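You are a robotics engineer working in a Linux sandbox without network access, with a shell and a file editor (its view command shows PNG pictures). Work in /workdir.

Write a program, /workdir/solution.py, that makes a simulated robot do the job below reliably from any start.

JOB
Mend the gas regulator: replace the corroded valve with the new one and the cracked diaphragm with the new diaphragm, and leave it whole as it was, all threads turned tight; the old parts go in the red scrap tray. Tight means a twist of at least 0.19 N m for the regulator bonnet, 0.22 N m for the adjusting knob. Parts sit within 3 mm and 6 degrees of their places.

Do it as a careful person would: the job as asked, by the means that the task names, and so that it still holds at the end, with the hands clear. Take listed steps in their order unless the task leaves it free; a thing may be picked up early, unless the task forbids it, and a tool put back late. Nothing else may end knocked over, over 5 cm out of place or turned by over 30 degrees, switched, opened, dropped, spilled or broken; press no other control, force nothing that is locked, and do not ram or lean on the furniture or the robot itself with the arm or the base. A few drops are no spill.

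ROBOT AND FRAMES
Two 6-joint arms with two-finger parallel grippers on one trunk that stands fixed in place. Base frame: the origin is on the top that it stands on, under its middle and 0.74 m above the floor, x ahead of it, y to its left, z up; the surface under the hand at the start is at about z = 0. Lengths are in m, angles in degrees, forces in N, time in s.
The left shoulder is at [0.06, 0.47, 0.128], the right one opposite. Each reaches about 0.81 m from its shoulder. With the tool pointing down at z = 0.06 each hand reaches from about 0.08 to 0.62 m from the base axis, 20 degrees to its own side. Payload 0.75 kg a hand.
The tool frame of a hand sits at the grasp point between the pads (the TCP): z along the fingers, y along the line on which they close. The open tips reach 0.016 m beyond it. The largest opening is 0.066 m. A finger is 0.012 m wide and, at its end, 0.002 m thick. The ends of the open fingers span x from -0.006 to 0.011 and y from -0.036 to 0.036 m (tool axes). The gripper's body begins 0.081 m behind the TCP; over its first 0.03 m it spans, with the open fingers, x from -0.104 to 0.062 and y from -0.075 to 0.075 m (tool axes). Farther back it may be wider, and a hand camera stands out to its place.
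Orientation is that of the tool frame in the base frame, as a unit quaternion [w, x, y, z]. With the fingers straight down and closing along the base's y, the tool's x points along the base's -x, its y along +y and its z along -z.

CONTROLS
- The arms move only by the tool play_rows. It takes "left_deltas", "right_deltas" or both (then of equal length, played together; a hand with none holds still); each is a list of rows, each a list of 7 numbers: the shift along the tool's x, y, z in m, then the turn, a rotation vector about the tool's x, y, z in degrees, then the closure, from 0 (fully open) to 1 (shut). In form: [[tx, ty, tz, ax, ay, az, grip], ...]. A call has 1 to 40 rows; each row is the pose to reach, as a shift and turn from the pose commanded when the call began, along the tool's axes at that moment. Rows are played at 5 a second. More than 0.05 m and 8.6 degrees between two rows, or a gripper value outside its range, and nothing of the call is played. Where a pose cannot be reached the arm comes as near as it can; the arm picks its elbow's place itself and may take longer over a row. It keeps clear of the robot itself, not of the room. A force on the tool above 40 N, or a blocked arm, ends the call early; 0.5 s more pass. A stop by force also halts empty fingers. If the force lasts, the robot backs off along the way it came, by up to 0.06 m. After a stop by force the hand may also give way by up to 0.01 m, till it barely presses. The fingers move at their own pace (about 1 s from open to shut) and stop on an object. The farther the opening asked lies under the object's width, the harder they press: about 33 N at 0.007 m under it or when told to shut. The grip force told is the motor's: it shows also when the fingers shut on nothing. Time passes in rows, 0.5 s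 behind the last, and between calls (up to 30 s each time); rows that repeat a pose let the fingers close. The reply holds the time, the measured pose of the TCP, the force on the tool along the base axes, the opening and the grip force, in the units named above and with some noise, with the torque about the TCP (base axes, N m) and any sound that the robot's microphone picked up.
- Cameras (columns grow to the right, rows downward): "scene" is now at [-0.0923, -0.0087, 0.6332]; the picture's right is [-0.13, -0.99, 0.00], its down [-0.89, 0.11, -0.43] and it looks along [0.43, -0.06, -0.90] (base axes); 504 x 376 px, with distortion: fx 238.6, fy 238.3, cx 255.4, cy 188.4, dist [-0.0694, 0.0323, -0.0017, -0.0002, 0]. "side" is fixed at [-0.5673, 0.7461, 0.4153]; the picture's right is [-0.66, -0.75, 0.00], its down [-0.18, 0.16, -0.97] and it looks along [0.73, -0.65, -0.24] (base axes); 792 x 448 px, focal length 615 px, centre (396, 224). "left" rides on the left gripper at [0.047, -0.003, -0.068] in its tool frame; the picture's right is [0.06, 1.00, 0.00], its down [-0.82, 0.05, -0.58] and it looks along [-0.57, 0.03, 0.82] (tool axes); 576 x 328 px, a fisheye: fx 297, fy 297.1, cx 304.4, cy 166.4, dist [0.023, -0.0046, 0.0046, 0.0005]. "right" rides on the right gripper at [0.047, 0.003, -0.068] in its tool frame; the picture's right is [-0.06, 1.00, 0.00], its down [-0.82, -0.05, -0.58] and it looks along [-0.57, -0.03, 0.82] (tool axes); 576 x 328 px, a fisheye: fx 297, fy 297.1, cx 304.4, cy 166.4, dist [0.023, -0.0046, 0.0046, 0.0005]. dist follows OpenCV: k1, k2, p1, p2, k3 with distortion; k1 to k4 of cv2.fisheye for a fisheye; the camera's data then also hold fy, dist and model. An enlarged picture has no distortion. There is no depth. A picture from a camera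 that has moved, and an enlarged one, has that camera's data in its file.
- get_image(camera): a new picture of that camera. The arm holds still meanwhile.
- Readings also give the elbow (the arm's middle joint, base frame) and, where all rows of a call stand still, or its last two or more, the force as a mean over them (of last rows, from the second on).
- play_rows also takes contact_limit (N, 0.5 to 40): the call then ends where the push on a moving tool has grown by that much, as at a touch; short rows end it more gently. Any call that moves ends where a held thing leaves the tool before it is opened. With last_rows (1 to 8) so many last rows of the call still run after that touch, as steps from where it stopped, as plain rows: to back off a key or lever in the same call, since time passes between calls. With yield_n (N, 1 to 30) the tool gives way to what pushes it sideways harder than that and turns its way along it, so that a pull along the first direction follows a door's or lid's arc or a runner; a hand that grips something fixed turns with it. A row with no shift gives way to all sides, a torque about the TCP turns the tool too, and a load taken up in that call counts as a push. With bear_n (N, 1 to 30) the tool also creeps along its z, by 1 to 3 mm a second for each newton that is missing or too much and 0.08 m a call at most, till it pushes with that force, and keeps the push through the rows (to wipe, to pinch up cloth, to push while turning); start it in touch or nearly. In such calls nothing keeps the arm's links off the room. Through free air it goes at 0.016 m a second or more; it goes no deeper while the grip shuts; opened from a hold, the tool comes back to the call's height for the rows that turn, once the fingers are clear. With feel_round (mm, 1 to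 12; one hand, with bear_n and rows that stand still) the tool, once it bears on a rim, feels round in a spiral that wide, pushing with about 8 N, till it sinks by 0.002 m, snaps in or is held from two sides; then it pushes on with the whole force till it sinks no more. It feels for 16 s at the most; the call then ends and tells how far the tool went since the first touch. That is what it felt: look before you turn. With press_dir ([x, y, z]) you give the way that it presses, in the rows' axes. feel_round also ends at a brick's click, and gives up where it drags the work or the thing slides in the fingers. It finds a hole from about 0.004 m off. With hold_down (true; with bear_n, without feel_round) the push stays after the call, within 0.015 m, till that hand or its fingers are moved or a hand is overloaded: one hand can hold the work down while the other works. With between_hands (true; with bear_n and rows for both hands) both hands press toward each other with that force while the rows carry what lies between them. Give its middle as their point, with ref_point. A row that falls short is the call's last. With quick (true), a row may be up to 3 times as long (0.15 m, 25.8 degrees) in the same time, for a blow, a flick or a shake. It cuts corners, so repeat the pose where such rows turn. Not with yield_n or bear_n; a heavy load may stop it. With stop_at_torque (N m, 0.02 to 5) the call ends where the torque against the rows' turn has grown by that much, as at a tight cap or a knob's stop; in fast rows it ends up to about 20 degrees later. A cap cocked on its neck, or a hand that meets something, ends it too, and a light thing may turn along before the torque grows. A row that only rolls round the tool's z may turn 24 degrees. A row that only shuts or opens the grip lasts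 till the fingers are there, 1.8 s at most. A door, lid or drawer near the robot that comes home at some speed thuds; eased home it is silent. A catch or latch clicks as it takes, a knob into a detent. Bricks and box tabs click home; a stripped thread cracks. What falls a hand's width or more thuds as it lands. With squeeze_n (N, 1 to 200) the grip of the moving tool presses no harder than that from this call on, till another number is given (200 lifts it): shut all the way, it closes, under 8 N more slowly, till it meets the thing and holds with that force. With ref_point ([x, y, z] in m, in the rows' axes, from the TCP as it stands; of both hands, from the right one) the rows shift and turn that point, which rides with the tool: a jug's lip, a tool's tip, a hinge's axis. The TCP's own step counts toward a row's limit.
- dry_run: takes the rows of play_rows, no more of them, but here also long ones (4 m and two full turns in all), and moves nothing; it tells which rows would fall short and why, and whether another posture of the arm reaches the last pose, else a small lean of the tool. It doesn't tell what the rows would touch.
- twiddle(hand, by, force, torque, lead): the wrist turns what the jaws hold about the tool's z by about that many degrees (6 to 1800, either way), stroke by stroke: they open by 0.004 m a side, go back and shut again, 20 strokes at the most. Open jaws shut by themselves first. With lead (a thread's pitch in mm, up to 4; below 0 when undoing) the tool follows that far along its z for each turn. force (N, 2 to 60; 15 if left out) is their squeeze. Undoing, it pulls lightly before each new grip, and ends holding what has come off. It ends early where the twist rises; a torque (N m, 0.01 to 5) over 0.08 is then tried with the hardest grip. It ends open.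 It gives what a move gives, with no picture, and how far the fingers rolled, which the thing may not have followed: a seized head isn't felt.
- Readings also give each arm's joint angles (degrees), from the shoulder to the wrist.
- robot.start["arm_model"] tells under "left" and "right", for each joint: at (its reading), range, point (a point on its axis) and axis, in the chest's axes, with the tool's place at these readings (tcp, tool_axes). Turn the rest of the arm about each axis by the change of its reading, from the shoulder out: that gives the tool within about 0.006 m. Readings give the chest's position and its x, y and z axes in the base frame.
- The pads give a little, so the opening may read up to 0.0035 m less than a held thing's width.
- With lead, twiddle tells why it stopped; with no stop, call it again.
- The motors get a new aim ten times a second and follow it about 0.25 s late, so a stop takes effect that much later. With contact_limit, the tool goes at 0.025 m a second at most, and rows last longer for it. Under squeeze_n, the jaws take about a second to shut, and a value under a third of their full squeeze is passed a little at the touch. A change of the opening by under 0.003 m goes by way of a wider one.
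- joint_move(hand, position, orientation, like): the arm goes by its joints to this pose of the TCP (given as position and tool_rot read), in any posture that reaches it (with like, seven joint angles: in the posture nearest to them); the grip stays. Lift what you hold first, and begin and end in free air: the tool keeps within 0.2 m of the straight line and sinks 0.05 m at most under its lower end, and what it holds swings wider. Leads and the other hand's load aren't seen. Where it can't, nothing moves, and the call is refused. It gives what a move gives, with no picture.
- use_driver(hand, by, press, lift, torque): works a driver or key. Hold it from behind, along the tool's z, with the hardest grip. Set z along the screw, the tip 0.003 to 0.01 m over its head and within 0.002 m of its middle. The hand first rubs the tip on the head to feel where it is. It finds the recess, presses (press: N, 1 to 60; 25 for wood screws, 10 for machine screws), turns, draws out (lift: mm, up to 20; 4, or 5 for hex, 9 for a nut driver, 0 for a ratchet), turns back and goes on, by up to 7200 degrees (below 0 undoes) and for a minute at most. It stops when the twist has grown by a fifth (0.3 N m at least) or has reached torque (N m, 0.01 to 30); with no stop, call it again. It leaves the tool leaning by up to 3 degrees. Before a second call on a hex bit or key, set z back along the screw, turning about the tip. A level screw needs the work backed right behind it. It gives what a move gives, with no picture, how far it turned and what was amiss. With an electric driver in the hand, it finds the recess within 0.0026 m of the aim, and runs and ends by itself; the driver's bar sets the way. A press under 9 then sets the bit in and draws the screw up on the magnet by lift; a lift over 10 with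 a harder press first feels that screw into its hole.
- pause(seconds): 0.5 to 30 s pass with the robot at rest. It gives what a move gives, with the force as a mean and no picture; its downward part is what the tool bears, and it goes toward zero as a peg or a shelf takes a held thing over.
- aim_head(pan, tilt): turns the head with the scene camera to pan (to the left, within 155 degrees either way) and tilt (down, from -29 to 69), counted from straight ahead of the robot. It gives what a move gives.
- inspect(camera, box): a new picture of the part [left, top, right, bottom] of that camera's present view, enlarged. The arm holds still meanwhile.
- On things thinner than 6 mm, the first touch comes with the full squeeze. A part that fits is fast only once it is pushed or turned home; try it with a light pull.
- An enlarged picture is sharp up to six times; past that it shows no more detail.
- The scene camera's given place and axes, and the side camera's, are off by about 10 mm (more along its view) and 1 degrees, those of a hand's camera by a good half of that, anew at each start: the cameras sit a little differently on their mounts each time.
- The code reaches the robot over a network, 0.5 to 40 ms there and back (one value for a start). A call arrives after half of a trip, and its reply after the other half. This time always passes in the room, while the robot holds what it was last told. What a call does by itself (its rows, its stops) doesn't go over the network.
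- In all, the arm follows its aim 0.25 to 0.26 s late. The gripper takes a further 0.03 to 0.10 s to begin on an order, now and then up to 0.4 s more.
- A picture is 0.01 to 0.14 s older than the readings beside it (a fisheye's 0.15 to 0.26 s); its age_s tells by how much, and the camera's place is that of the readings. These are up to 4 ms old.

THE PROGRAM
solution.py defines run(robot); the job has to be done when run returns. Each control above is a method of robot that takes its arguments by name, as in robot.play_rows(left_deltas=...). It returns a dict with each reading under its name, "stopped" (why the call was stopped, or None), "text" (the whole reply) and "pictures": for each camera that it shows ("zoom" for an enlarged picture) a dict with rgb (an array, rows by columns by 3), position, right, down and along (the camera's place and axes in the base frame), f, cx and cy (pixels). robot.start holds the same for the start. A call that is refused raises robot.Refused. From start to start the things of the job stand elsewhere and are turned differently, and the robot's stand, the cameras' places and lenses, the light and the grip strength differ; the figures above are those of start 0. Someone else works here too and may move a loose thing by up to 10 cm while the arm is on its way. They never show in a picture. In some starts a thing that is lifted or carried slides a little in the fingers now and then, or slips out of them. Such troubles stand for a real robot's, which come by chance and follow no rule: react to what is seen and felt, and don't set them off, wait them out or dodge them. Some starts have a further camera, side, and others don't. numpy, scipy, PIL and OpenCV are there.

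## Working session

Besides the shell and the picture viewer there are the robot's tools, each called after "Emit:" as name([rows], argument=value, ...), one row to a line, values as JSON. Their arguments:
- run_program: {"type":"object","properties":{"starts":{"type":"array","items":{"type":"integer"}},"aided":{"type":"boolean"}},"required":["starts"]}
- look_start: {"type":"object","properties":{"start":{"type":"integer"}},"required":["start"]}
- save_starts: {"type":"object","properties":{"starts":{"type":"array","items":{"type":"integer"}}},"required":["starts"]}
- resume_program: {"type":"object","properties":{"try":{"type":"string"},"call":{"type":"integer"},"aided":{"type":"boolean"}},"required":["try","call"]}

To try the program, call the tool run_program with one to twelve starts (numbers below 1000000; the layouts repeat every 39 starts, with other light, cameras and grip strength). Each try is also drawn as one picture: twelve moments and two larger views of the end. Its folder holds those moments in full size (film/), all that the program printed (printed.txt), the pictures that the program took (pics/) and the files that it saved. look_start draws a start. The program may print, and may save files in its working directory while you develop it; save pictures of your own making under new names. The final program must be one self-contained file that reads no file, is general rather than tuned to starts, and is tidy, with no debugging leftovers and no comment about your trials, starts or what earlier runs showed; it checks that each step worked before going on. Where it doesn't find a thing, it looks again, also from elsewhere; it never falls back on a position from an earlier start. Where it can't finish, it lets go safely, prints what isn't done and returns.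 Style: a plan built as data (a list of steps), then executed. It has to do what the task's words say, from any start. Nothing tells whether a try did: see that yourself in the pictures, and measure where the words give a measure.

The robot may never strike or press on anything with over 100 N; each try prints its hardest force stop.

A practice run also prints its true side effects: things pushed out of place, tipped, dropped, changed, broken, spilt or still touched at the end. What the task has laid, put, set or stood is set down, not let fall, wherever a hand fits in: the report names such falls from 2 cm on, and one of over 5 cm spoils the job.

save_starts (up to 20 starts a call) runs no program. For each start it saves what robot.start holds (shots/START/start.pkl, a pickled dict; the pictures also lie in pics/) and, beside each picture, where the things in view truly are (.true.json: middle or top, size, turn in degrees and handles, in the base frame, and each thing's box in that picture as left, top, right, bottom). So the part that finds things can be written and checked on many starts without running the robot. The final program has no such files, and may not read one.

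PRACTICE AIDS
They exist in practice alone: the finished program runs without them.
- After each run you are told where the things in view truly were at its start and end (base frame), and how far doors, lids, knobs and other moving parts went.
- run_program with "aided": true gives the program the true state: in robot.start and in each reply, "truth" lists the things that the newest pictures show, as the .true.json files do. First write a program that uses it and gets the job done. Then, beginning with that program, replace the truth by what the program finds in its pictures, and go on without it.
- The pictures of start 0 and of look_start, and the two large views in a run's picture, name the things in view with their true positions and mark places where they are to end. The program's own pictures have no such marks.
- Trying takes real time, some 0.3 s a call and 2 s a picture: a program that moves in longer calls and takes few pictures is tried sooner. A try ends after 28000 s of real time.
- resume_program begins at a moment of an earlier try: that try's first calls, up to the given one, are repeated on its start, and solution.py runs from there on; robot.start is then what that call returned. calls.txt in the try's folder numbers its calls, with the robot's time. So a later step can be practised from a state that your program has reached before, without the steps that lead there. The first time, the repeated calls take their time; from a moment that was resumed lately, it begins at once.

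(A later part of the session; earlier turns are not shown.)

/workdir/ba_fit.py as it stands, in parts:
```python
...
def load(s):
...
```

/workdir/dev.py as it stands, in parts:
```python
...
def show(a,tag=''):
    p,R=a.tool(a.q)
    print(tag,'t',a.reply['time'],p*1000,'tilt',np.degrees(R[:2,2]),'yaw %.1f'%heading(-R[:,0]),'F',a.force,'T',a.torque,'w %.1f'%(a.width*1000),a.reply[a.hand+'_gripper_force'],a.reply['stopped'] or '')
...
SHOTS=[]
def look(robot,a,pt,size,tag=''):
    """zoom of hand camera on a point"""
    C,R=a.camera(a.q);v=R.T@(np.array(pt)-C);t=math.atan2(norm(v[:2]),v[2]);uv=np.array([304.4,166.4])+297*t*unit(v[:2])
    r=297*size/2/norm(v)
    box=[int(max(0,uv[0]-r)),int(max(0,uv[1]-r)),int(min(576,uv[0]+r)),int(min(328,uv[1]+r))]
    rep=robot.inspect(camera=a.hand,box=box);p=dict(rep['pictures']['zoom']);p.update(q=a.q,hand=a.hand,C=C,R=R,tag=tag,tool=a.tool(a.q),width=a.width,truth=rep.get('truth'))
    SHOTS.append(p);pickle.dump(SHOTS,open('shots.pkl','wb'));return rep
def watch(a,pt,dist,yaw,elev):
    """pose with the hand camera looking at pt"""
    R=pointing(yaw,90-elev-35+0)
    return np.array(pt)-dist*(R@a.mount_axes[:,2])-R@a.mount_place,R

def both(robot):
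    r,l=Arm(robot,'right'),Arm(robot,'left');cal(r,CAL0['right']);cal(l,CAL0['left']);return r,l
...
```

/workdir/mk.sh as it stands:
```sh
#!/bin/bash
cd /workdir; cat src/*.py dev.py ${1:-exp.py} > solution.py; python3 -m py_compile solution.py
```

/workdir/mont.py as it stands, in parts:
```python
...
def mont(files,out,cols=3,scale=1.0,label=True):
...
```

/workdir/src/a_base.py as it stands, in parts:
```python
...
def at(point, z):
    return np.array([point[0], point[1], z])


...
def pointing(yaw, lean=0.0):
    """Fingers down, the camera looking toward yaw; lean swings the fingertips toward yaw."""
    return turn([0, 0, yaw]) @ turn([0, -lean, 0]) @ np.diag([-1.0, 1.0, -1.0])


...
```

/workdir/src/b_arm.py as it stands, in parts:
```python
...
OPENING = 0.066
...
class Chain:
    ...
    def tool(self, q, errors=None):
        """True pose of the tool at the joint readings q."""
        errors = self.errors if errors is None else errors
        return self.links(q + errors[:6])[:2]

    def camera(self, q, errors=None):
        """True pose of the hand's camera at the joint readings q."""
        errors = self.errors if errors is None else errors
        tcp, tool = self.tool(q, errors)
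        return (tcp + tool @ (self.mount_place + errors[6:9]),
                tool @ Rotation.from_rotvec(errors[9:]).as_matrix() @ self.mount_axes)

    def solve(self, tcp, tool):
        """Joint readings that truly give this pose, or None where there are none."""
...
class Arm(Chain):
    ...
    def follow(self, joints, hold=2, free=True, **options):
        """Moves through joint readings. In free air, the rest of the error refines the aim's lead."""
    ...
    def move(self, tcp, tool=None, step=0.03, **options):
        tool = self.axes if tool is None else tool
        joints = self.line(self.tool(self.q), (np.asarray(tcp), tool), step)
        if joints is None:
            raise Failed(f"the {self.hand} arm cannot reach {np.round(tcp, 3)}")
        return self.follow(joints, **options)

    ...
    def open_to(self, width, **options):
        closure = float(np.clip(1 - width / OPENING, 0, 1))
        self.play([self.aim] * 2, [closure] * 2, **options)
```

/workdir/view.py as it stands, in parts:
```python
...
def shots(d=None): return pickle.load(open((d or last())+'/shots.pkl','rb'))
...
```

```bash
cd /workdir; cat ba2.py; cat ba_feat.py; cat kin.py; cat lib0.py; cat view.py; cat mont.py
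```

```text
import sys,time
from ba_fit import *
from scipy.sparse import coo_matrix
from scipy.sparse.csgraph import connected_components
NAMES=dict(off=slice(0,6),mp=slice(6,9),mr=slice(9,12),comp=slice(12,18),bp=slice(18,21),br=slice(21,23),link=slice(23,25),gain=slice(25,31),back=slice(31,37),tw=slice(37,41));NP=41
def cam(d,y):
    h=d['h'];s=1 if h=='right' else -1
    q=d['q']+np.radians(y[:6]+y[12:18]*d['g']+y[25:31]*d['q']+y[31:37]*d['sg'])
    S=np.array([0.06,-0.47*s,0.128])+y[18:21]/1000
    t=np.radians(y[37:41])
    R0=Rx(np.radians(y[21]))@Ry(np.radians(y[22]))@Rz(s*q[0])@Rx(t[0]);R1=R0@Ry(q[1]);E=S+R1@[0.05955,0,0.3+y[23]/1000]
    R2=R1@Rx(t[1])@Ry(q[2]);W=E+R2@[0,0,0.3+y[24]/1000];R=R2@Rx(t[2])@Rz(s*q[3])@Ry(q[4])@Rx(t[3])@Rz(s*q[5]);P=W+R[:,2]*L3
    return P+R@(MP[h]+y[6:9]/1000),R@rv(y[9:12])@MR[h]
def tracks(s,D,x):
    M=pickle.load(open(f'/tmp/match{s}.pkl','rb'));C,R=poses(D,x)
    I=np.hstack([[m[0]]*len(m[2]) for m in M]);J=np.hstack([[m[1]]*len(m[2]) for m in M]);A=np.vstack([m[2] for m in M]);B=np.vstack([m[3] for m in M])
    ok=np.abs(epi(C,R,I,J,A,B))<1.0;I,J,A,B=I[ok],J[ok],A[ok],B[ok]
    K=np.vstack([np.c_[I,A],np.c_[J,B]]);U,inv=np.unique(K,axis=0,return_inverse=True);n=len(I)
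    _,lab=connected_components(coo_matrix((np.ones(n),(inv[:n],inv[n:])),shape=(len(U),)*2),directed=False)
    cnt=np.bincount(lab);keep=(cnt[lab]>=3)&(cnt[lab]<=40);U=U[keep];lab=np.unique(lab[keep],return_inverse=True)[1]
    return U[:,0].astype(int),lab,U[:,1:]
def acc(idx,v,n):
    out=np.zeros((n,)+v.shape[1:]);np.add.at(out,idx,v);return out
def skew(v): return np.cross(np.eye(3),v[:,None,:])
def ba(D,V,T,ray,x,sig,plane=True,its=12):
    nT=T.max()+1;X=None;idx=np.where(sig>0)[0];x=x*(sig>0)
    for it in range(its):
        ys=lambda d,x:x[:NP] if d['h']=='right' else x[NP:]
        P=[cam(d,ys(d,x)) for d in D];C=np.array([p[0] for p in P]);R=np.array([p[1] for p in P])
        G=np.zeros((len(D),6,len(idx)))
        for k,i in enumerate(idx):
            x2=x.copy();x2[i]+=1e-3
            for n,d in enumerate(D):
                if (i<NP)==(d['h']=='right'):
                    c,r=cam(d,ys(d,x2));m=r@R[n].T;G[n,:,k]=np.r_[c-C[n],m[2,1],m[0,2],m[1,0]]/1e-3
        w=np.einsum('nij,nj->ni',R[V],ray);Q=np.eye(3)-w[:,:,None]*w[:,None,:]
        if X is None: X=np.linalg.solve(acc(T,Q,nT)+1e-9*np.eye(3),acc(T,Q@C[V][:,:,None],nT))[...,0]
        for inner in range(2):
            v=X[T]-C[V];dist=np.linalg.norm(v,axis=1);u=v/dist[:,None];Jp=(np.eye(3)-u[:,:,None]*u[:,None,:])*(297/dist)[:,None,None];r=297*(u-w)
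            e=np.linalg.norm(r,axis=1);sc=max(0.4,3/(1+it)**1.5);wt=1/(1+(e/sc/1.5)**2)**2/0.3**2*(dist<1.0)*((v*w).sum(1)>0)
            H=acc(T,wt[:,None,None]*Jp@Jp,nT)+np.eye(3)*1e1;g=acc(T,wt[:,None]*(Jp@r[:,:,None])[...,0],nT)
            zs=np.sqrt(np.linalg.inv(H)[:,2,2]);on=(np.abs(X[:,2])<(0.006 if it<3 else 0.002))&(zs<0.003)
            wz=on*plane/0.0002**2*(zs**2/(zs**2+X[:,2]**2*(it>=3)))*(1 if it>=1 else 0.1)
            H[:,2,2]+=wz;g[:,2]+=wz*X[:,2];Hi=np.linalg.inv(H)
            if inner==0: X=X-(Hi@g[:,:,None])[...,0]
        Jc=np.concatenate([-Jp,Jp@skew(v)],2)@G[V]
        A=np.einsum('n,nij,nik->jk',wt,Jc,Jc,optimize=True)+np.diag(1/sig[idx]**2);b=np.einsum('n,nij,ni->j',wt,Jc,r,optimize=True)+x[idx]/sig[idx]**2
        W=acc(T,wt[:,None,None]*Jp@Jc,nT);HW=Hi@W
        S=A-np.einsum('nij,nik->jk',W,HW,optimize=True);dx=-np.linalg.solve(S,b-np.einsum('nij,ni->j',HW,g))
        x=x.copy();x[idx]+=dx;X=X-(Hi@g[:,:,None])[...,0]-HW@dx
    sd=np.zeros(len(x));sd[idx]=np.sqrt(np.diag(np.linalg.inv(S)))
    return x,sd,np.mean(e*e/(e*e+.36)),np.median(e),on.sum(),C,R
def sig(*names):
    s=np.zeros(NP);val=dict(off=3,mp=5,mr=.7,comp=[0,.5,.5,2,2,0],bp=5,br=1,link=3,gain=1,back=.3,tw=.5)
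    for n in names: s[NAMES[n]]=val[n]
    return np.tile(s,2)
if __name__=='__main__':
  for s in map(int,sys.argv[1:]):
    D=load(s)[0];x0=pickle.load(open(f'/tmp/ba{s}.pkl','rb'))[0];V,T,ray=tracks(s,D,x0);print(s,len(V),T.max())
    for d in D:
        az=np.arctan2(*(fk(d['h'],d['q'])[0]-[.06,-.47*(1 if d['h']=='right' else -1),0])[1::-1])
        d['sg']=np.sign(d['g'])*(np.abs(d['g'])>0.01);d['sg'][5]=np.sign(d['q'][5])
    x=np.zeros(2*NP);x[:18]=x0[:18];x[NP:NP+18]=x0[18:]
    base=('off','mp','mr')
    for ex in ((),('comp',),('bp',),('br',),('bp','br'),('link',),('gain',),('back',),('tw',),('comp','bp','br','link','gain','back','tw')):
        y,sd,c,m,on,C,R=ba(D,V,T,ray,x,sig(*base,*ex));print(ex,'cost %.4f med %.3f'%(c,m),on)
        if len(ex)>3:
            for k in base+ex: print('    ',k,y[:NP][NAMES[k]],y[NP:][NAMES[k]],'sd',sd[:NP][NAMES[k]])
import pickle,numpy as np,sys,cv2
from lib0 import *
from kin import *
def unproj(p,uv):
    K=np.array([[p['f'],0,p['cx']],[0,p['fy'],p['cy']],[0,0,1]])
    x=(uv[:,0]-p['cx'])/p['f'];y=(uv[:,1]-p['cy'])/p['fy'];td=np.hypot(x,y);t=td.copy();k=p['dist']
    for i in range(10): t=td/(1+k[0]*t**2+k[1]*t**4+k[2]*t**6+k[3]*t**8)
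    s=np.sin(t)/np.maximum(td,1e-9)
    return np.c_[x*s,y*s,np.cos(t)]
for s in map(int,sys.argv[1:]):
    D=pickle.load(open(f'runs/005_start{s}/cal.pkl','rb'))['data']
    sift=cv2.SIFT_create(4000,contrastThreshold=0.008,edgeThreshold=8)
    F=[]
    for h in ('right','left'):
        ims=np.array([d['pic']['rgb'].max(2) for d in D if d['h']==h])
        m=(np.percentile(ims,85,axis=0)>90).astype(np.uint8); m=cv2.erode(m,np.ones((9,9)))
        for d in D:
            if d['h']!=h: continue
            g=cv2.cvtColor(d['pic']['rgb'],cv2.COLOR_RGB2GRAY)
            k,de=sift.detectAndCompute(g,m); uv=np.array([a.pt for a in k])-0.25
            de=np.sqrt(de/de.sum(1,keepdims=True)).astype(np.float32)
            p=d['pic'];F.append(dict(ray=unproj(p,uv+0.5),de=de,C=p['position'],R=np.c_[p['right'],p['down'],p['along']]))
    bf=cv2.BFMatcher();M=[]
    for i in range(len(F)):
        for j in range(i):
            a,b=F[i],F[j]
            mm=[x for x,y in bf.knnMatch(a['de'],b['de'],k=2) if x.distance<0.8*y.distance]
            if len(mm)<12: continue
            ia=np.array([x.queryIdx for x in mm]);ib=np.array([x.trainIdx for x in mm])
            ra=a['ray'][ia]@a['R'].T;rb=b['ray'][ib]@b['R'].T
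            n=np.cross(ra,b['C']-a['C']);n/=np.linalg.norm(n,axis=1,keepdims=True)
            ok=np.abs((n*rb).sum(1))<0.25
            ia,ib=ia[ok],ib[ok]
            if len(ia)<12: continue
            xa=a['ray'][ia];xb=b['ray'][ib]
            E,inl=cv2.findEssentialMat(xa[:,:2]/xa[:,2:],xb[:,:2]/xb[:,2:],np.eye(3),cv2.RANSAC,0.999,0.004)
            if E is None or inl.sum()<12: continue
            inl=inl.ravel()>0
            M.append((i,j,xa[inl],xb[inl]))
    print(s,len(M),sum(len(m[2]) for m in M),np.mean([len(f['de']) for f in F]))
    cnt=np.zeros(len(F),int)
    for m in M: cnt[m[0]]+=len(m[2]);cnt[m[1]]+=len(m[2])
    print(cnt)
    pickle.dump(M,open(f'/tmp/match{s}.pkl','wb'))
import numpy as np
from scipy.spatial.transform import Rotation as Rot
def Rx(a): c,s=np.cos(a),np.sin(a); return np.array([[1,0,0],[0,c,-s],[0,s,c]])
def Ry(a): c,s=np.cos(a),np.sin(a); return np.array([[c,0,s],[0,1,0],[-s,0,c]])
def Rz(a): c,s=np.cos(a),np.sin(a); return np.array([[c,-s,0],[s,c,0],[0,0,1]])
L1,L2,L3=0.30585,0.3,0.19974
def fk(h,q,full=False):
    """q in rad (6)"""
    s=1 if h=='right' else -1
    S=np.array([0.06,-0.47*s,0.128])
    R0=Rz(s*q[0]); R1=R0@Ry(q[1]); E=S+R1@[0.05955,0,0.3]
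    R2=R1@Ry(q[2]); W=E+R2@[0,0,L2]
    R3=R2@Rz(s*q[3]); R4=R3@Ry(q[4]); R5=R4@Rz(s*q[5])
    P=W+R5@[0,0,L3]
    if full:
        ax=np.array([s*np.array([0,0,1.]),R0[:,1],R0[:,1],s*R2[:,2],R3[:,1],s*R4[:,2]])
        pt=np.array([S,S,E,W,W,W])
        return P,R5,ax,pt
    return P,R5
def jac(h,q):
    P,R,ax,pt=fk(h,q,True)
    return np.vstack([np.cross(ax,P-pt).T,ax.T])
def ik(h,p,R,q0):
    q=np.array(q0,float)
    for i in range(30):
        P,Rq=fk(h,q); e=np.r_[p-P,Rot.from_matrix(R@Rq.T).as_rotvec()]
        if np.abs(e).max()<1e-8: break
        q+=np.linalg.lstsq(jac(h,q),e,rcond=None)[0]
    return q
import numpy as np, cv2, pickle, time
from scipy.spatial.transform import Rotation as Rot
def q2R(q): return Rot.from_quat([q[1],q[2],q[3],q[0]]).as_matrix()
def R2q(R):
    q=Rot.from_matrix(R).as_quat(); return [float(q[3]),float(q[0]),float(q[1]),float(q[2])]
def rv(v): return Rot.from_rotvec(np.radians(v)).as_matrix()
def R2v(R): return np.degrees(Rot.from_matrix(R).as_rotvec())
DOWN=np.diag([-1.,1,-1])
def down(yaw): return rv([0,0,yaw])@DOWN
class Bot:
    def __init__(s,robot):
        s.r=robot; s.last=dict(robot.start); s.grip={'left':0.,'right':0.}; s.log=[]
    def upd(s,r):
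        s.last.update(r); return r
    def pose(s,h): return np.array(s.last[h+'_position']),q2R(s.last[h+'_tool_rot'])
    def rows(s,h,rows,**k):
        r=s.r.play_rows(**{h+'_deltas':[[float(x) for x in w] for w in rows]},**k); s.grip[h]=rows[-1][6]
        return s.upd(r)
    def go(s,h,p,R=None,step=0.03,astep=7,hold=1,**k):
        p0,R0=s.pose(h)
        if R is None: R=R0
        d=R0.T@(np.array(p)-p0); a=R2v(R0.T@R)
        n=int(max(1,np.ceil(np.linalg.norm(d)/step),np.ceil(np.linalg.norm(a)/astep)))
        rows=[[*(d*i/n),*(a*i/n),s.grip[h]] for i in list(range(1,n+1))+[n]*hold]
        return s.rows(h,rows,**k)
    def show(s,h,tag=''):
        l=s.last; p,R=s.pose(h)
        print(tag,'t',l['time'],np.round(p*1000,1),np.round(R2v(R@DOWN.T),1),'F',l[h+'_contact_force'],'T',l[h+'_ft_torque'],'w',l[h+'_width'],l[h+'_gripper_force'],'q',l[h+'_joint angles'],l['stopped'])
    def setgrip(s,h,g,**k): return s.rows(h,[[0,0,0,0,0,0,g]]*2,**k)
import sys,glob,pickle,numpy as np,cv2
exec(open('src/a_base.py').read())
from mont import mont
def proj(p,X):
    v=(np.atleast_2d(X)-p['C'])@p['R'];return v[:,:2]/v[:,2:]*p['f']+[p['cx'],p['cy']]
def last(n=1): return sorted(glob.glob('runs/*'))[-n]
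def shots(d=None): return pickle.load(open((d or last())+'/shots.pkl','rb'))
def circ(im,p,c,r,col=(0,255,0)):
    a=np.linspace(0,2*np.pi,90);u=proj(p,np.array(c)+r*np.c_[np.cos(a),np.sin(a),0*a])
    cv2.polylines(im,[np.round((u-.5)*16).astype(np.int32)],True,col,1,cv2.LINE_AA,4)
if __name__=='__main__':
    S=shots(sys.argv[3] if len(sys.argv)>3 else None);ims=[]
    for i,p in enumerate(S):
        im=p['rgb'].copy();cv2.putText(im,f"{i} {p['tag']}",(4,20),0,.7,(0,255,0),2);ims.append(im)
    mont(ims,'pics/m.png',int(sys.argv[1]),float(sys.argv[2]))
import sys,numpy as np
from PIL import Image, ImageDraw
def mont(files,out,cols=3,scale=1.0,label=True):
    ims=[Image.open(f).convert('RGB') if isinstance(f,str) else Image.fromarray(f) for f in files]
    ims=[i.resize((int(i.width*scale),int(i.height*scale)),Image.LANCZOS) for i in ims]
    w=max(i.width for i in ims);h=max(i.height for i in ims)
    rows=(len(ims)+cols-1)//cols
    M=Image.new('RGB',(w*cols,h*rows))
    for k,i in enumerate(ims):
        if label and isinstance(files[k],str): ImageDraw.Draw(i).text((3,3),files[k].split('/')[-1],fill=(0,255,0))
        M.paste(i,((k%cols)*w,(k//cols)*h))
    M.save(out)
if __name__=='__main__':
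    mont(sys.argv[4:],sys.argv[1],int(sys.argv[2]),float(sys.argv[3]))
```

```bash
cd /workdir; python3 view.py 6 0.45 runs/013_start0; cp pics/m.png pics/m13.png; python3 view.py 6 0.45 runs/014_start0; cp pics/m.png pics/m14.png; python3 mont.py pics/m.png 2 1.5 start0/pics/000_scene.png start0/pics/000_right.png start0/pics/000_left.png start0/pics/000_side.png; ls runs
```

```text
002_start11
003_start0
004_start0
005_start0
005_start2
005_start8
006_start0
006_start2
007_start0
008_start0
009_start0
010_start0
011_start0
012_start0
013_start0
014_start0
015_start0
```

View /workdir/pics/m13.png

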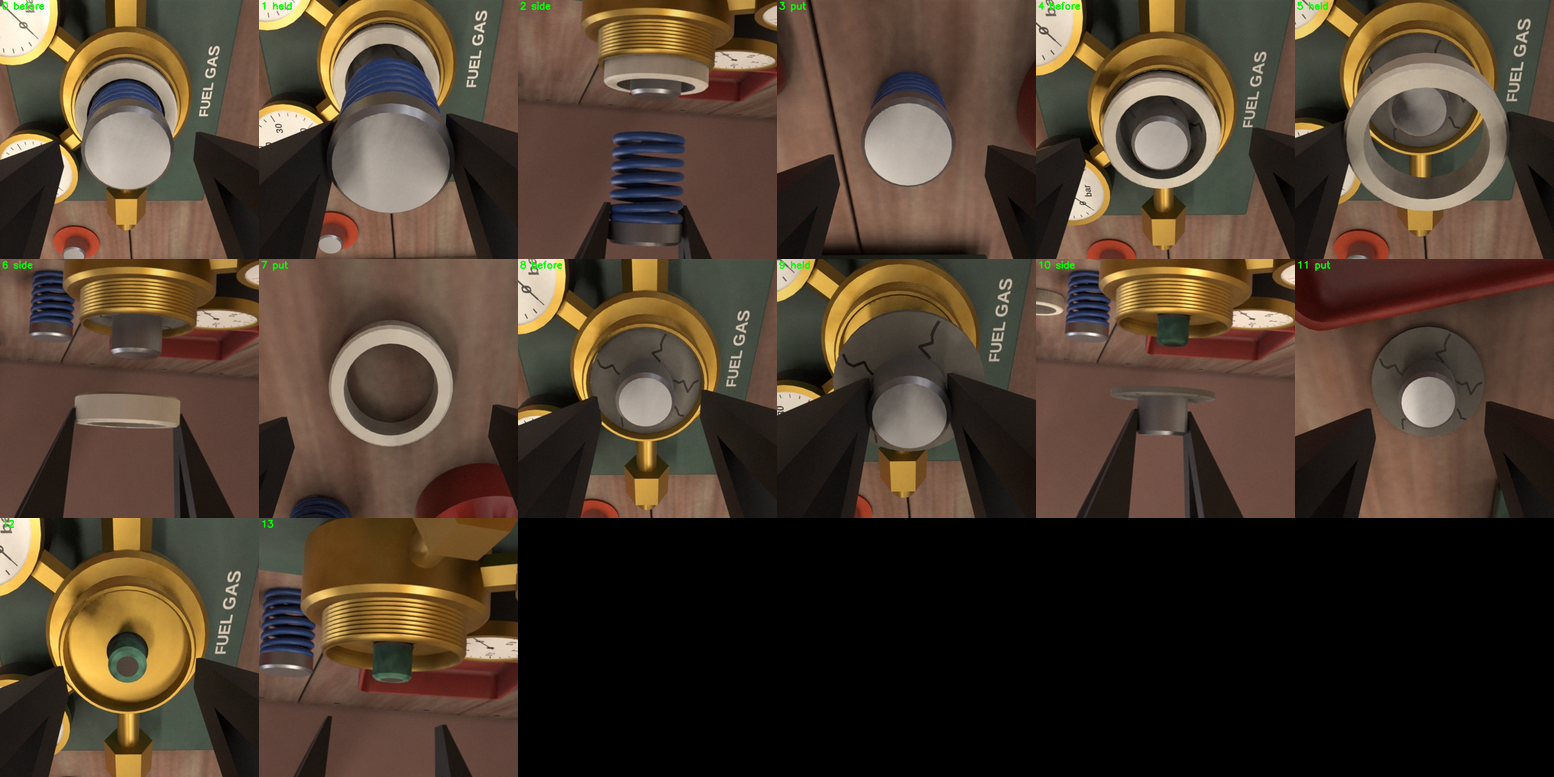

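View /workdir/pics/m14.png

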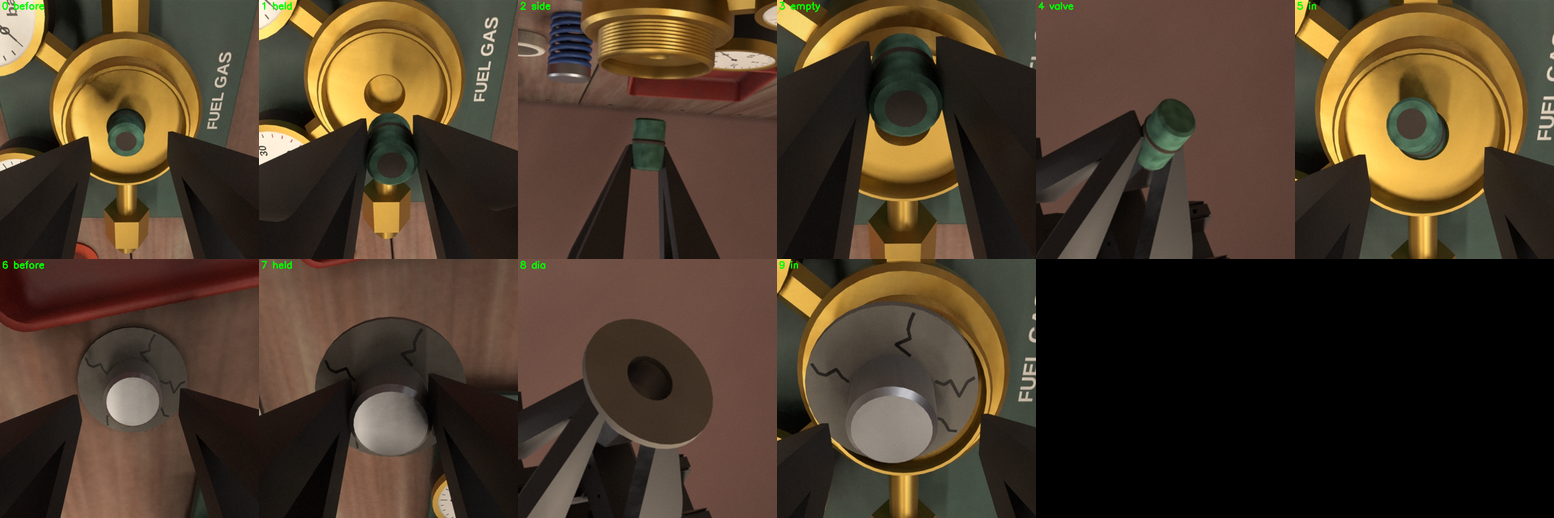

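View /workdir/pics/m.png

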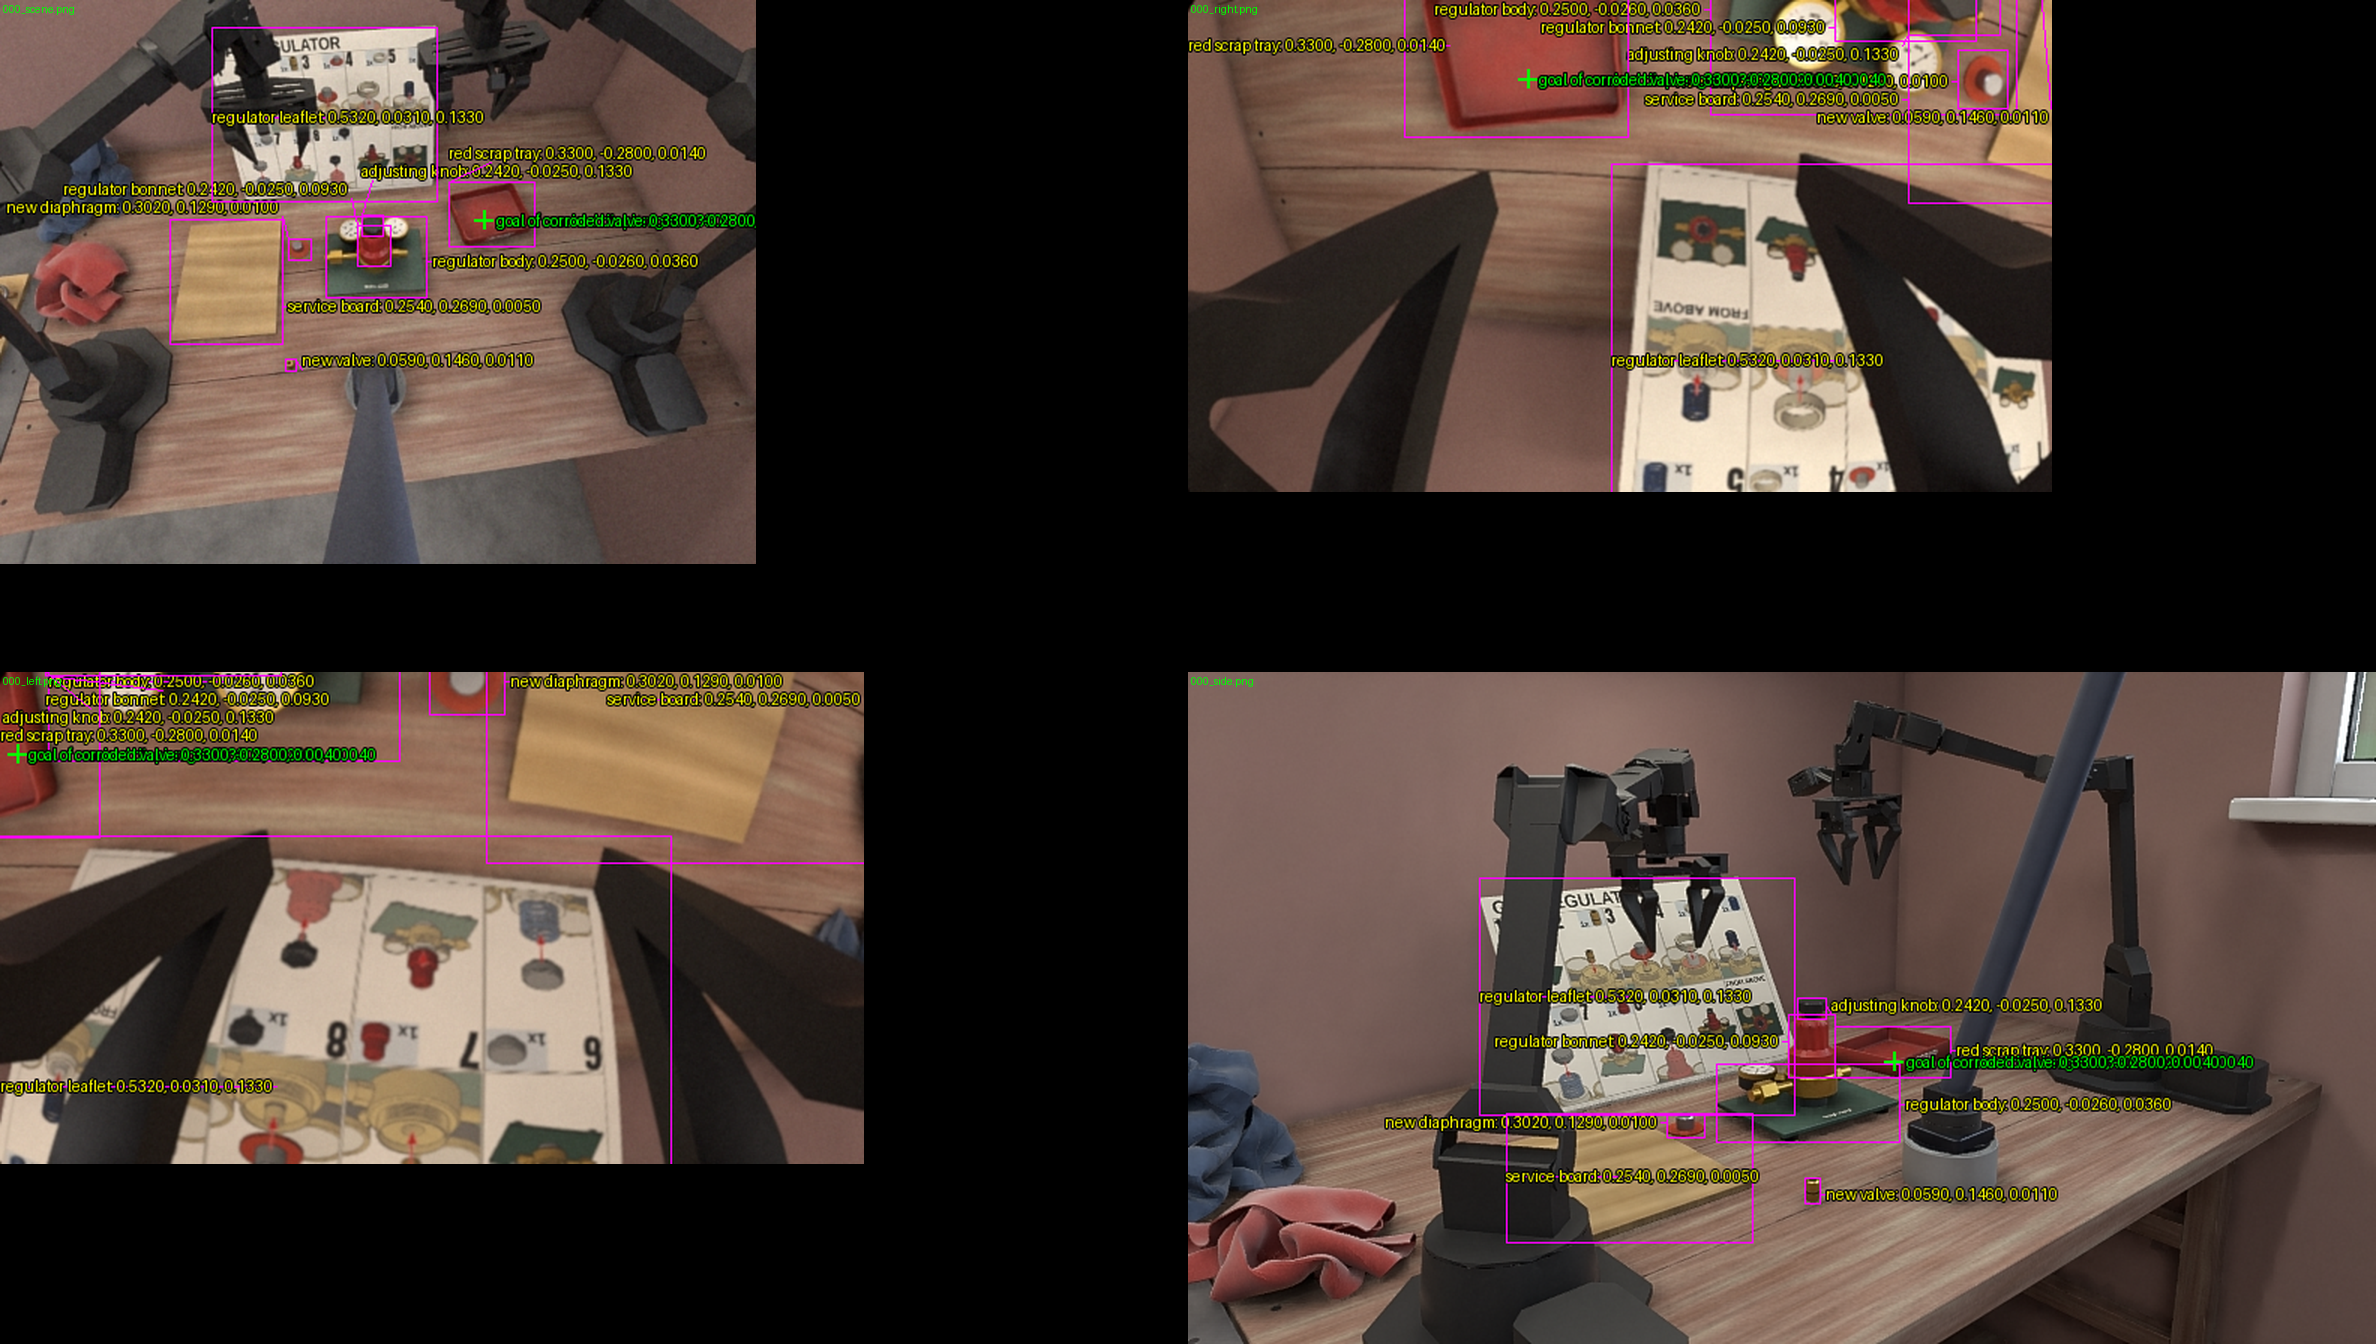

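```bash
cd /workdir; ls shots/0 shots/0/pics; python3 -c "
import pickle,numpy as np
from mont import mont
ims=[pickle.load(open(f'shots/{s}/start.pkl','rb'))['pictures']['scene']['rgb'] for s in range(20)]
mont(ims,'pics/m.png',5,0.8)
"; cat shots/0/pics/000_scene.true.json | head -60
```

```text
shots/0:
pics
start.pkl

shots/0/pics:
000_left.json
000_left.png
000_left.true.json
000_right.json
000_right.png
000_right.true.json
000_scene.json
000_scene.png
000_scene.true.json
000_side.json
000_side.png
000_side.true.json
{"time_s": 0.0, "things": [{"name": "regulator body", "centre": [0.25, -0.026, 0.036], "size": [0.19, 0.145, 0.072], "yaw": -94.0, "tilt": 0, "foot_top_z": [0.0, 0.072], "box": [217, 144, 284, 198]}, {"name": "new valve", "centre": [0.059, 0.146, 0.011], "size": [0.014, 0.014, 0.022], "yaw": 126.0, "tilt": 0, "foot_top_z": [0.0, 0.022], "box": [190, 239, 197, 247]}, {"name": "new diaphragm", "centre": [0.302, 0.129, 0.01], "size": [0.046, 0.046, 0.019], "yaw": 146.0, "tilt": 0, "foot_top_z": [0.0, 0.019], "box": [192, 159, 207, 173]}, {"name": "regulator bonnet", "centre": [0.242, -0.025, 0.093], "size": [0.06, 0.06, 0.069], "yaw": -94.0, "tilt": 0, "foot_top_z": [0.059, 0.128], "box": [238, 150, 260, 177]}, {"name": "adjusting knob", "centre": [0.242, -0.025, 0.133], "size": [0.036, 0.036, 0.032], "yaw": -94.0, "tilt": 0, "foot_top_z": [0.117, 0.149], "box": [241, 143, 255, 157]}, {"name": "scrap tray", "top": [0.33, -0.28, 0.004], "size": [0.144, 0.114], "yaw": -83.0}, {"name": "regulator leaflet", "centre": [0.532, 0.031, 0.133], "size": [0.42, 0.193, 0.265], "yaw": -92.0, "tilt": 0, "foot_top_z": [0.0, 0.265], "box": [141, 18, 291, 134]}, {"name": "service board", "centre": [0.254, 0.269, 0.005], "size": [0.2, 0.26, 0.009], "yaw": -92.0, "tilt": 0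, "foot_top_z": [0.0, 0.009], "box": [113, 146, 188, 229]}, {"name": "red scrap tray", "centre": [0.33, -0.28, 0.014], "size": [0.15, 0.12, 0.028], "yaw": -83.0, "tilt": 0, "foot_top_z": [0.0, 0.028], "box": [299, 121, 356, 164]}]}
```

View /workdir/pics/m.png

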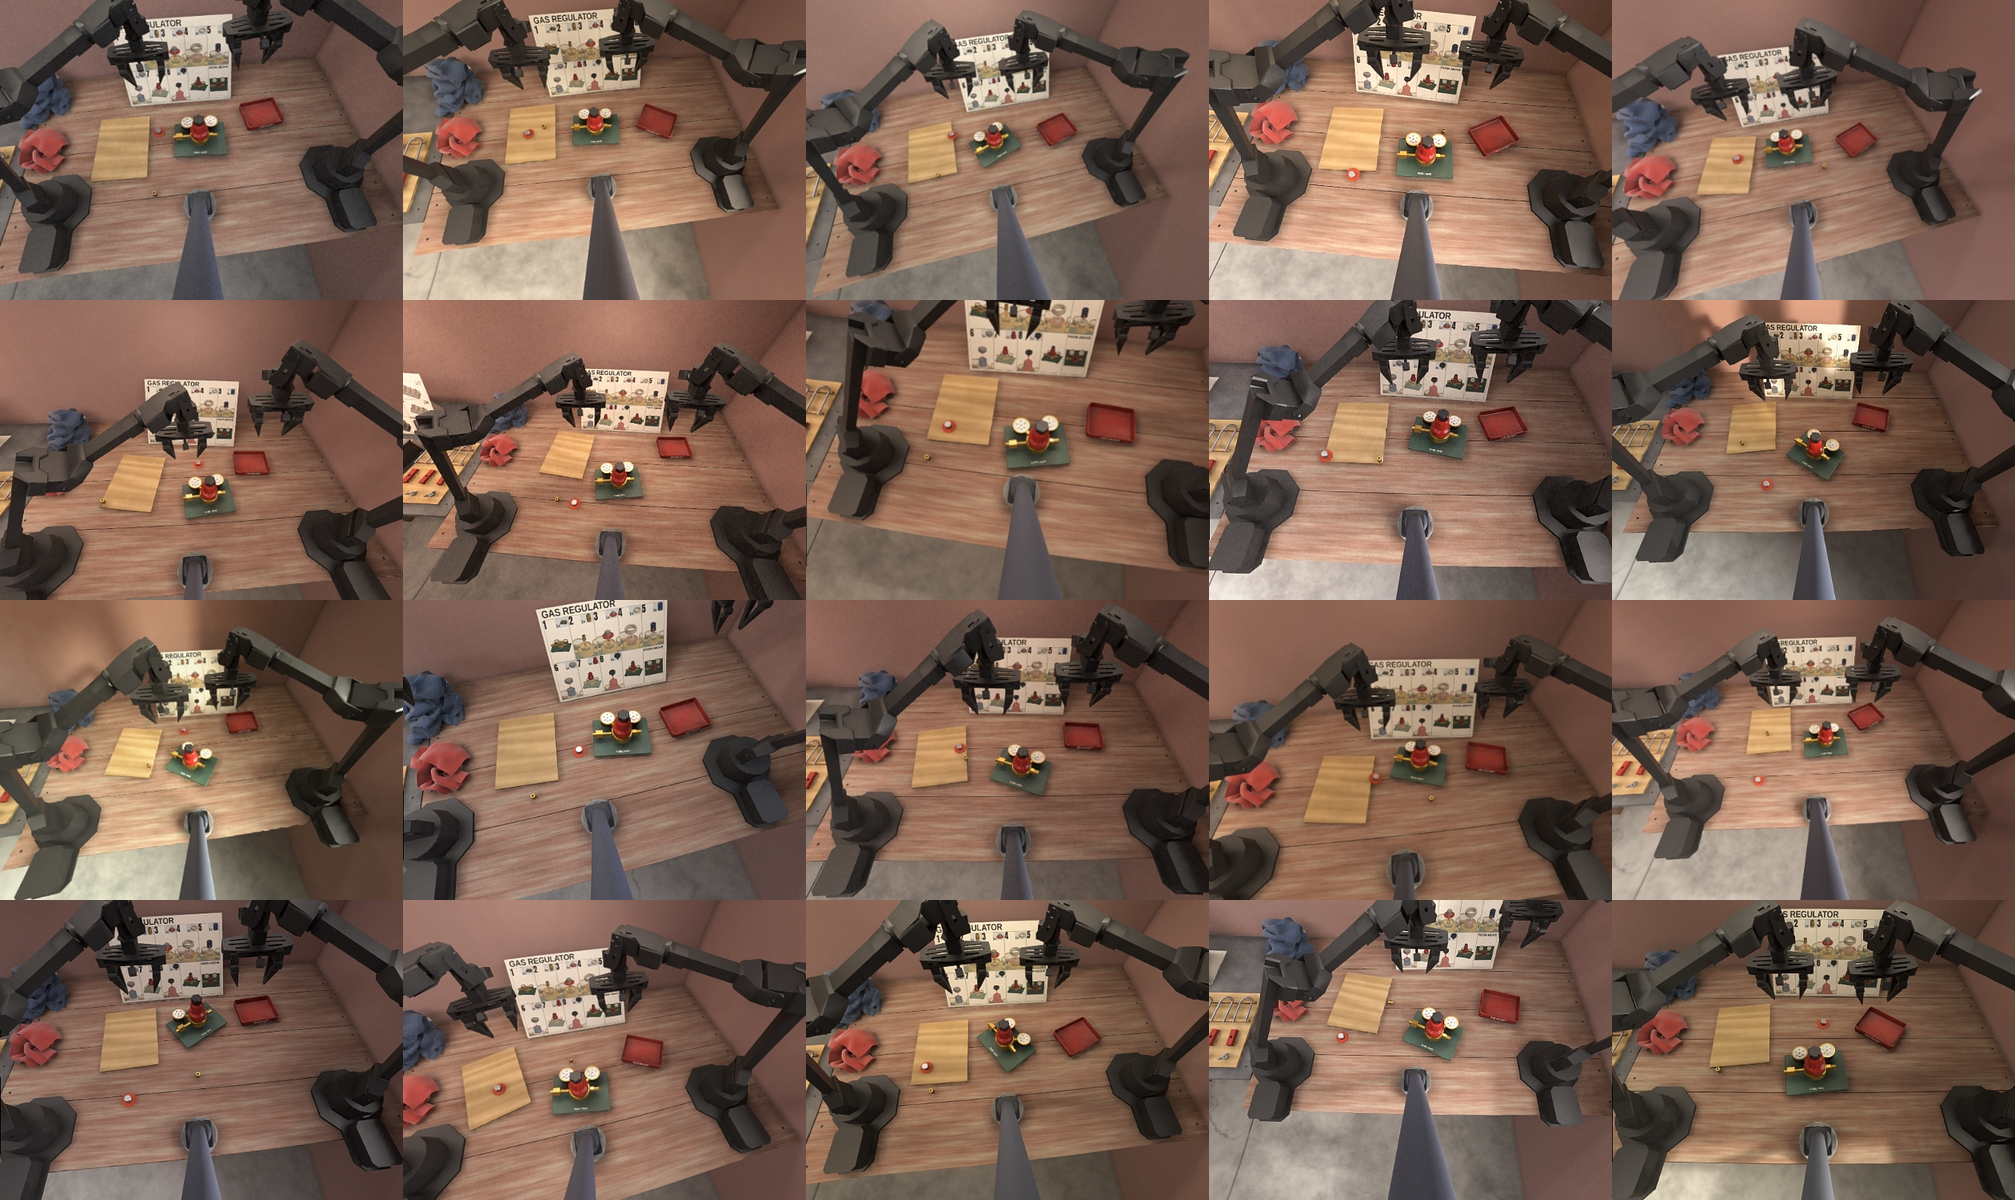

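```bash
cd /workdir; python3 -c "
from view import *
A=shots('runs/013_start0');B=shots('runs/014_start0')
mont([A[2]['rgb'],A[6]['rgb'],A[10]['rgb'],B[2]['rgb'],A[13]['rgb'],B[1]['rgb']],'pics/m.png',3,1)
for d in ('008','009','012'):
    S=shots(f'runs/{d}_start0');print(d,[(i,p['hand'],p['tag']) for i,p in enumerate(S)])
S=shots('runs/008_start0')+shots('runs/009_start0')+shots('runs/012_start0')
mont([p['rgb'] for p in S],'pics/m2.png',6,.45)
"
```

```text
Traceback (most recent call last):
  File "<string>", line 6, in <module>
    S=shots(f'runs/{d}_start0');print(d,[(i,p['hand'],p['tag']) for i,p in enumerate(S)])
                                            ~^^^^^^^^
KeyError: 'hand'
```

View /workdir/pics/m.png

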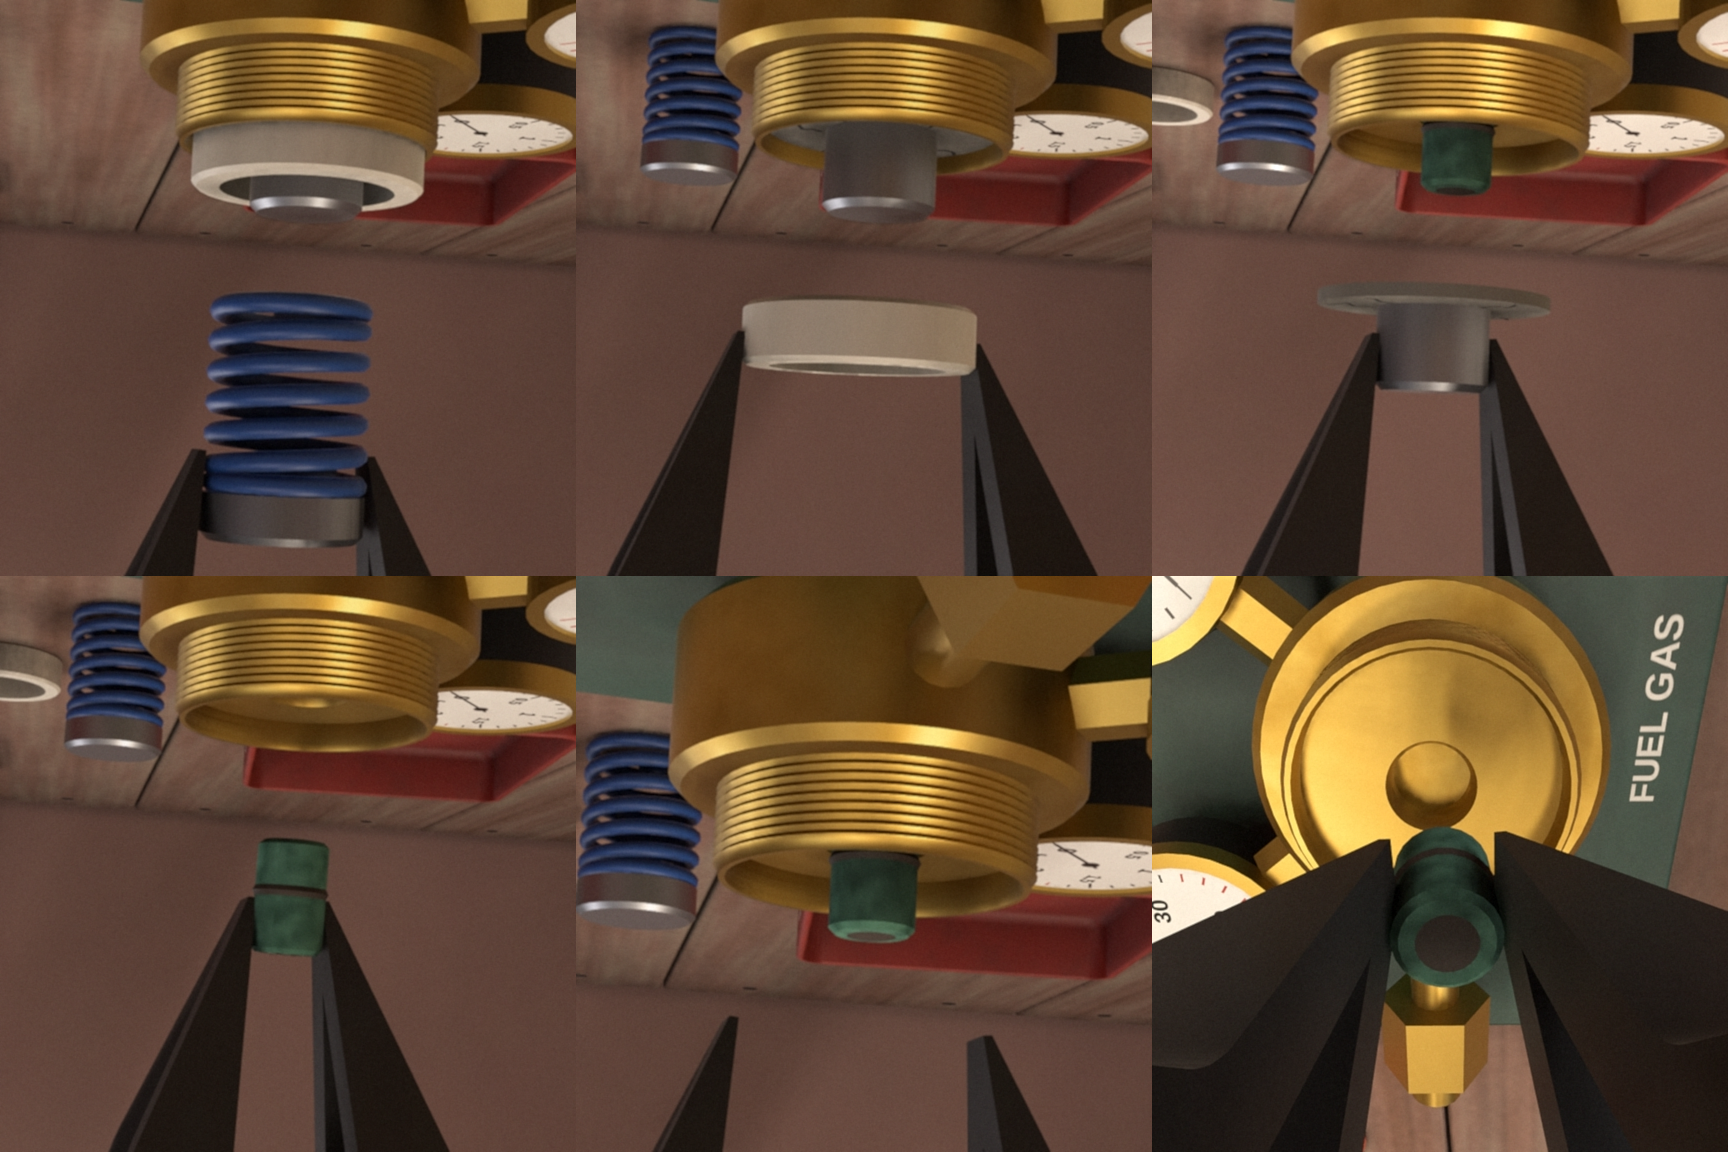

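View /workdir/pics/m2.png

```text
The path /workdir/pics/m2.png does not exist. Please provide a valid path.
```

```bash
cd /workdir; cat > exp.py <<'EOF'
def full(robot,a,tag,other=None):
    rep=robot.get_image(camera=a.hand);p=dict(rep['pictures'][a.hand]);C,R=a.camera(a.q)
    p.update(q=a.q,hand=a.hand,C=C,R=R,tag=tag,tool=a.tool(a.q),width=a.width,truth=rep.get('truth'))
    SHOTS.append(p);pickle.dump(SHOTS,open('shots.pkl','wb'))
def go(a,pose):
    q=a.solve(*pose)
    if q is None: print('unreachable',pose[0]);return False
    n=int(np.degrees(np.abs(q-a.q).sum())/7)+1
    a.follow([a.q+(q-a.q)*k/n for k in range(1,n+1)]);return True
def run(robot):
    r,l=both(robot);r.closure=1-r.width/OPENING;show(r);show(l)
    l.move(l.tcp+[0,0.03,0.05]);r.move(at(r.tcp,0.2));r.open_to(0.066)
    go(l,(np.array([0.25,0.25,0.25]),pointing(-90,55)))
    # gripper seen from the left camera
    for yaw,w in ((90,0.066),(0,0.066),(180,0.066),(90,0.02),(45,0.02)):
        go(r,(np.array([0.25,-0.08,0.21]),pointing(yaw)));r.open_to(w)
        look(robot,l,r.tcp+[0,0,0.08],0.3,f'grip{yaw}');SHOTS[-1].update(other=r.tool(r.q),owidth=r.width)
        look(robot,l,r.tcp+[0,0,0.02],0.12,f'fing{yaw}');SHOTS[-1].update(other=r.tool(r.q),owidth=r.width)
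    go(l,(np.array([0.2,0.35,0.25]),pointing(-70)))
    go(r,(np.array([0.2,-0.2,0.25]),pointing(60,50)))
    for w in (0.066,0.045,0.022,0.0):
        r.open_to(w);full(robot,r,f'own{w}');look(robot,r,r.tcp,0.11,f'own{w}')
    r.open_to(0.066)
    for name,P,size in (('bonnet',(.13,-.2,.045),.13),('spring',(.21,-.2,.025),.08),('ring',(.17,-.27,.006),.08),('dia',(.34,-.17,.01),.08),('body',(.2375,-.0255,.05),.2)):
        for yaw,elev in ((60,55),(120,70),(20,45),(75,88)):
            go(r,(at(r.tcp,0.24),pointing(yaw)))
            pose=watch(r,P,0.19 if name in('bonnet','body') else 0.15,yaw,elev)
            if pose[0][2]<0.11 and name in ('ring','spring'): pose=watch(r,P,0.2,yaw,elev)
            if go(r,pose): look(robot,r,P,size,name)
    go(r,(np.array([0.2,-0.3,0.25]),pointing(60)))
    for name,P,size in (('nvalve',(.057,.146,.011),.05),('ndia',(.3,.129,.01),.08)):
        for yaw,elev in ((-90,55),(-50,70),(-120,45)):
            go(l,(at(l.tcp,0.2),pointing(yaw)))
            if go(l,watch(l,P,0.14,yaw,elev)): look(robot,l,P,size,name)
EOF
./mk.sh; tail -3 runs/013_start0/calls.txt
```

```text
167 402.4 s play_rows
168 402.4 s inspect
169 402.4 s inspect
```

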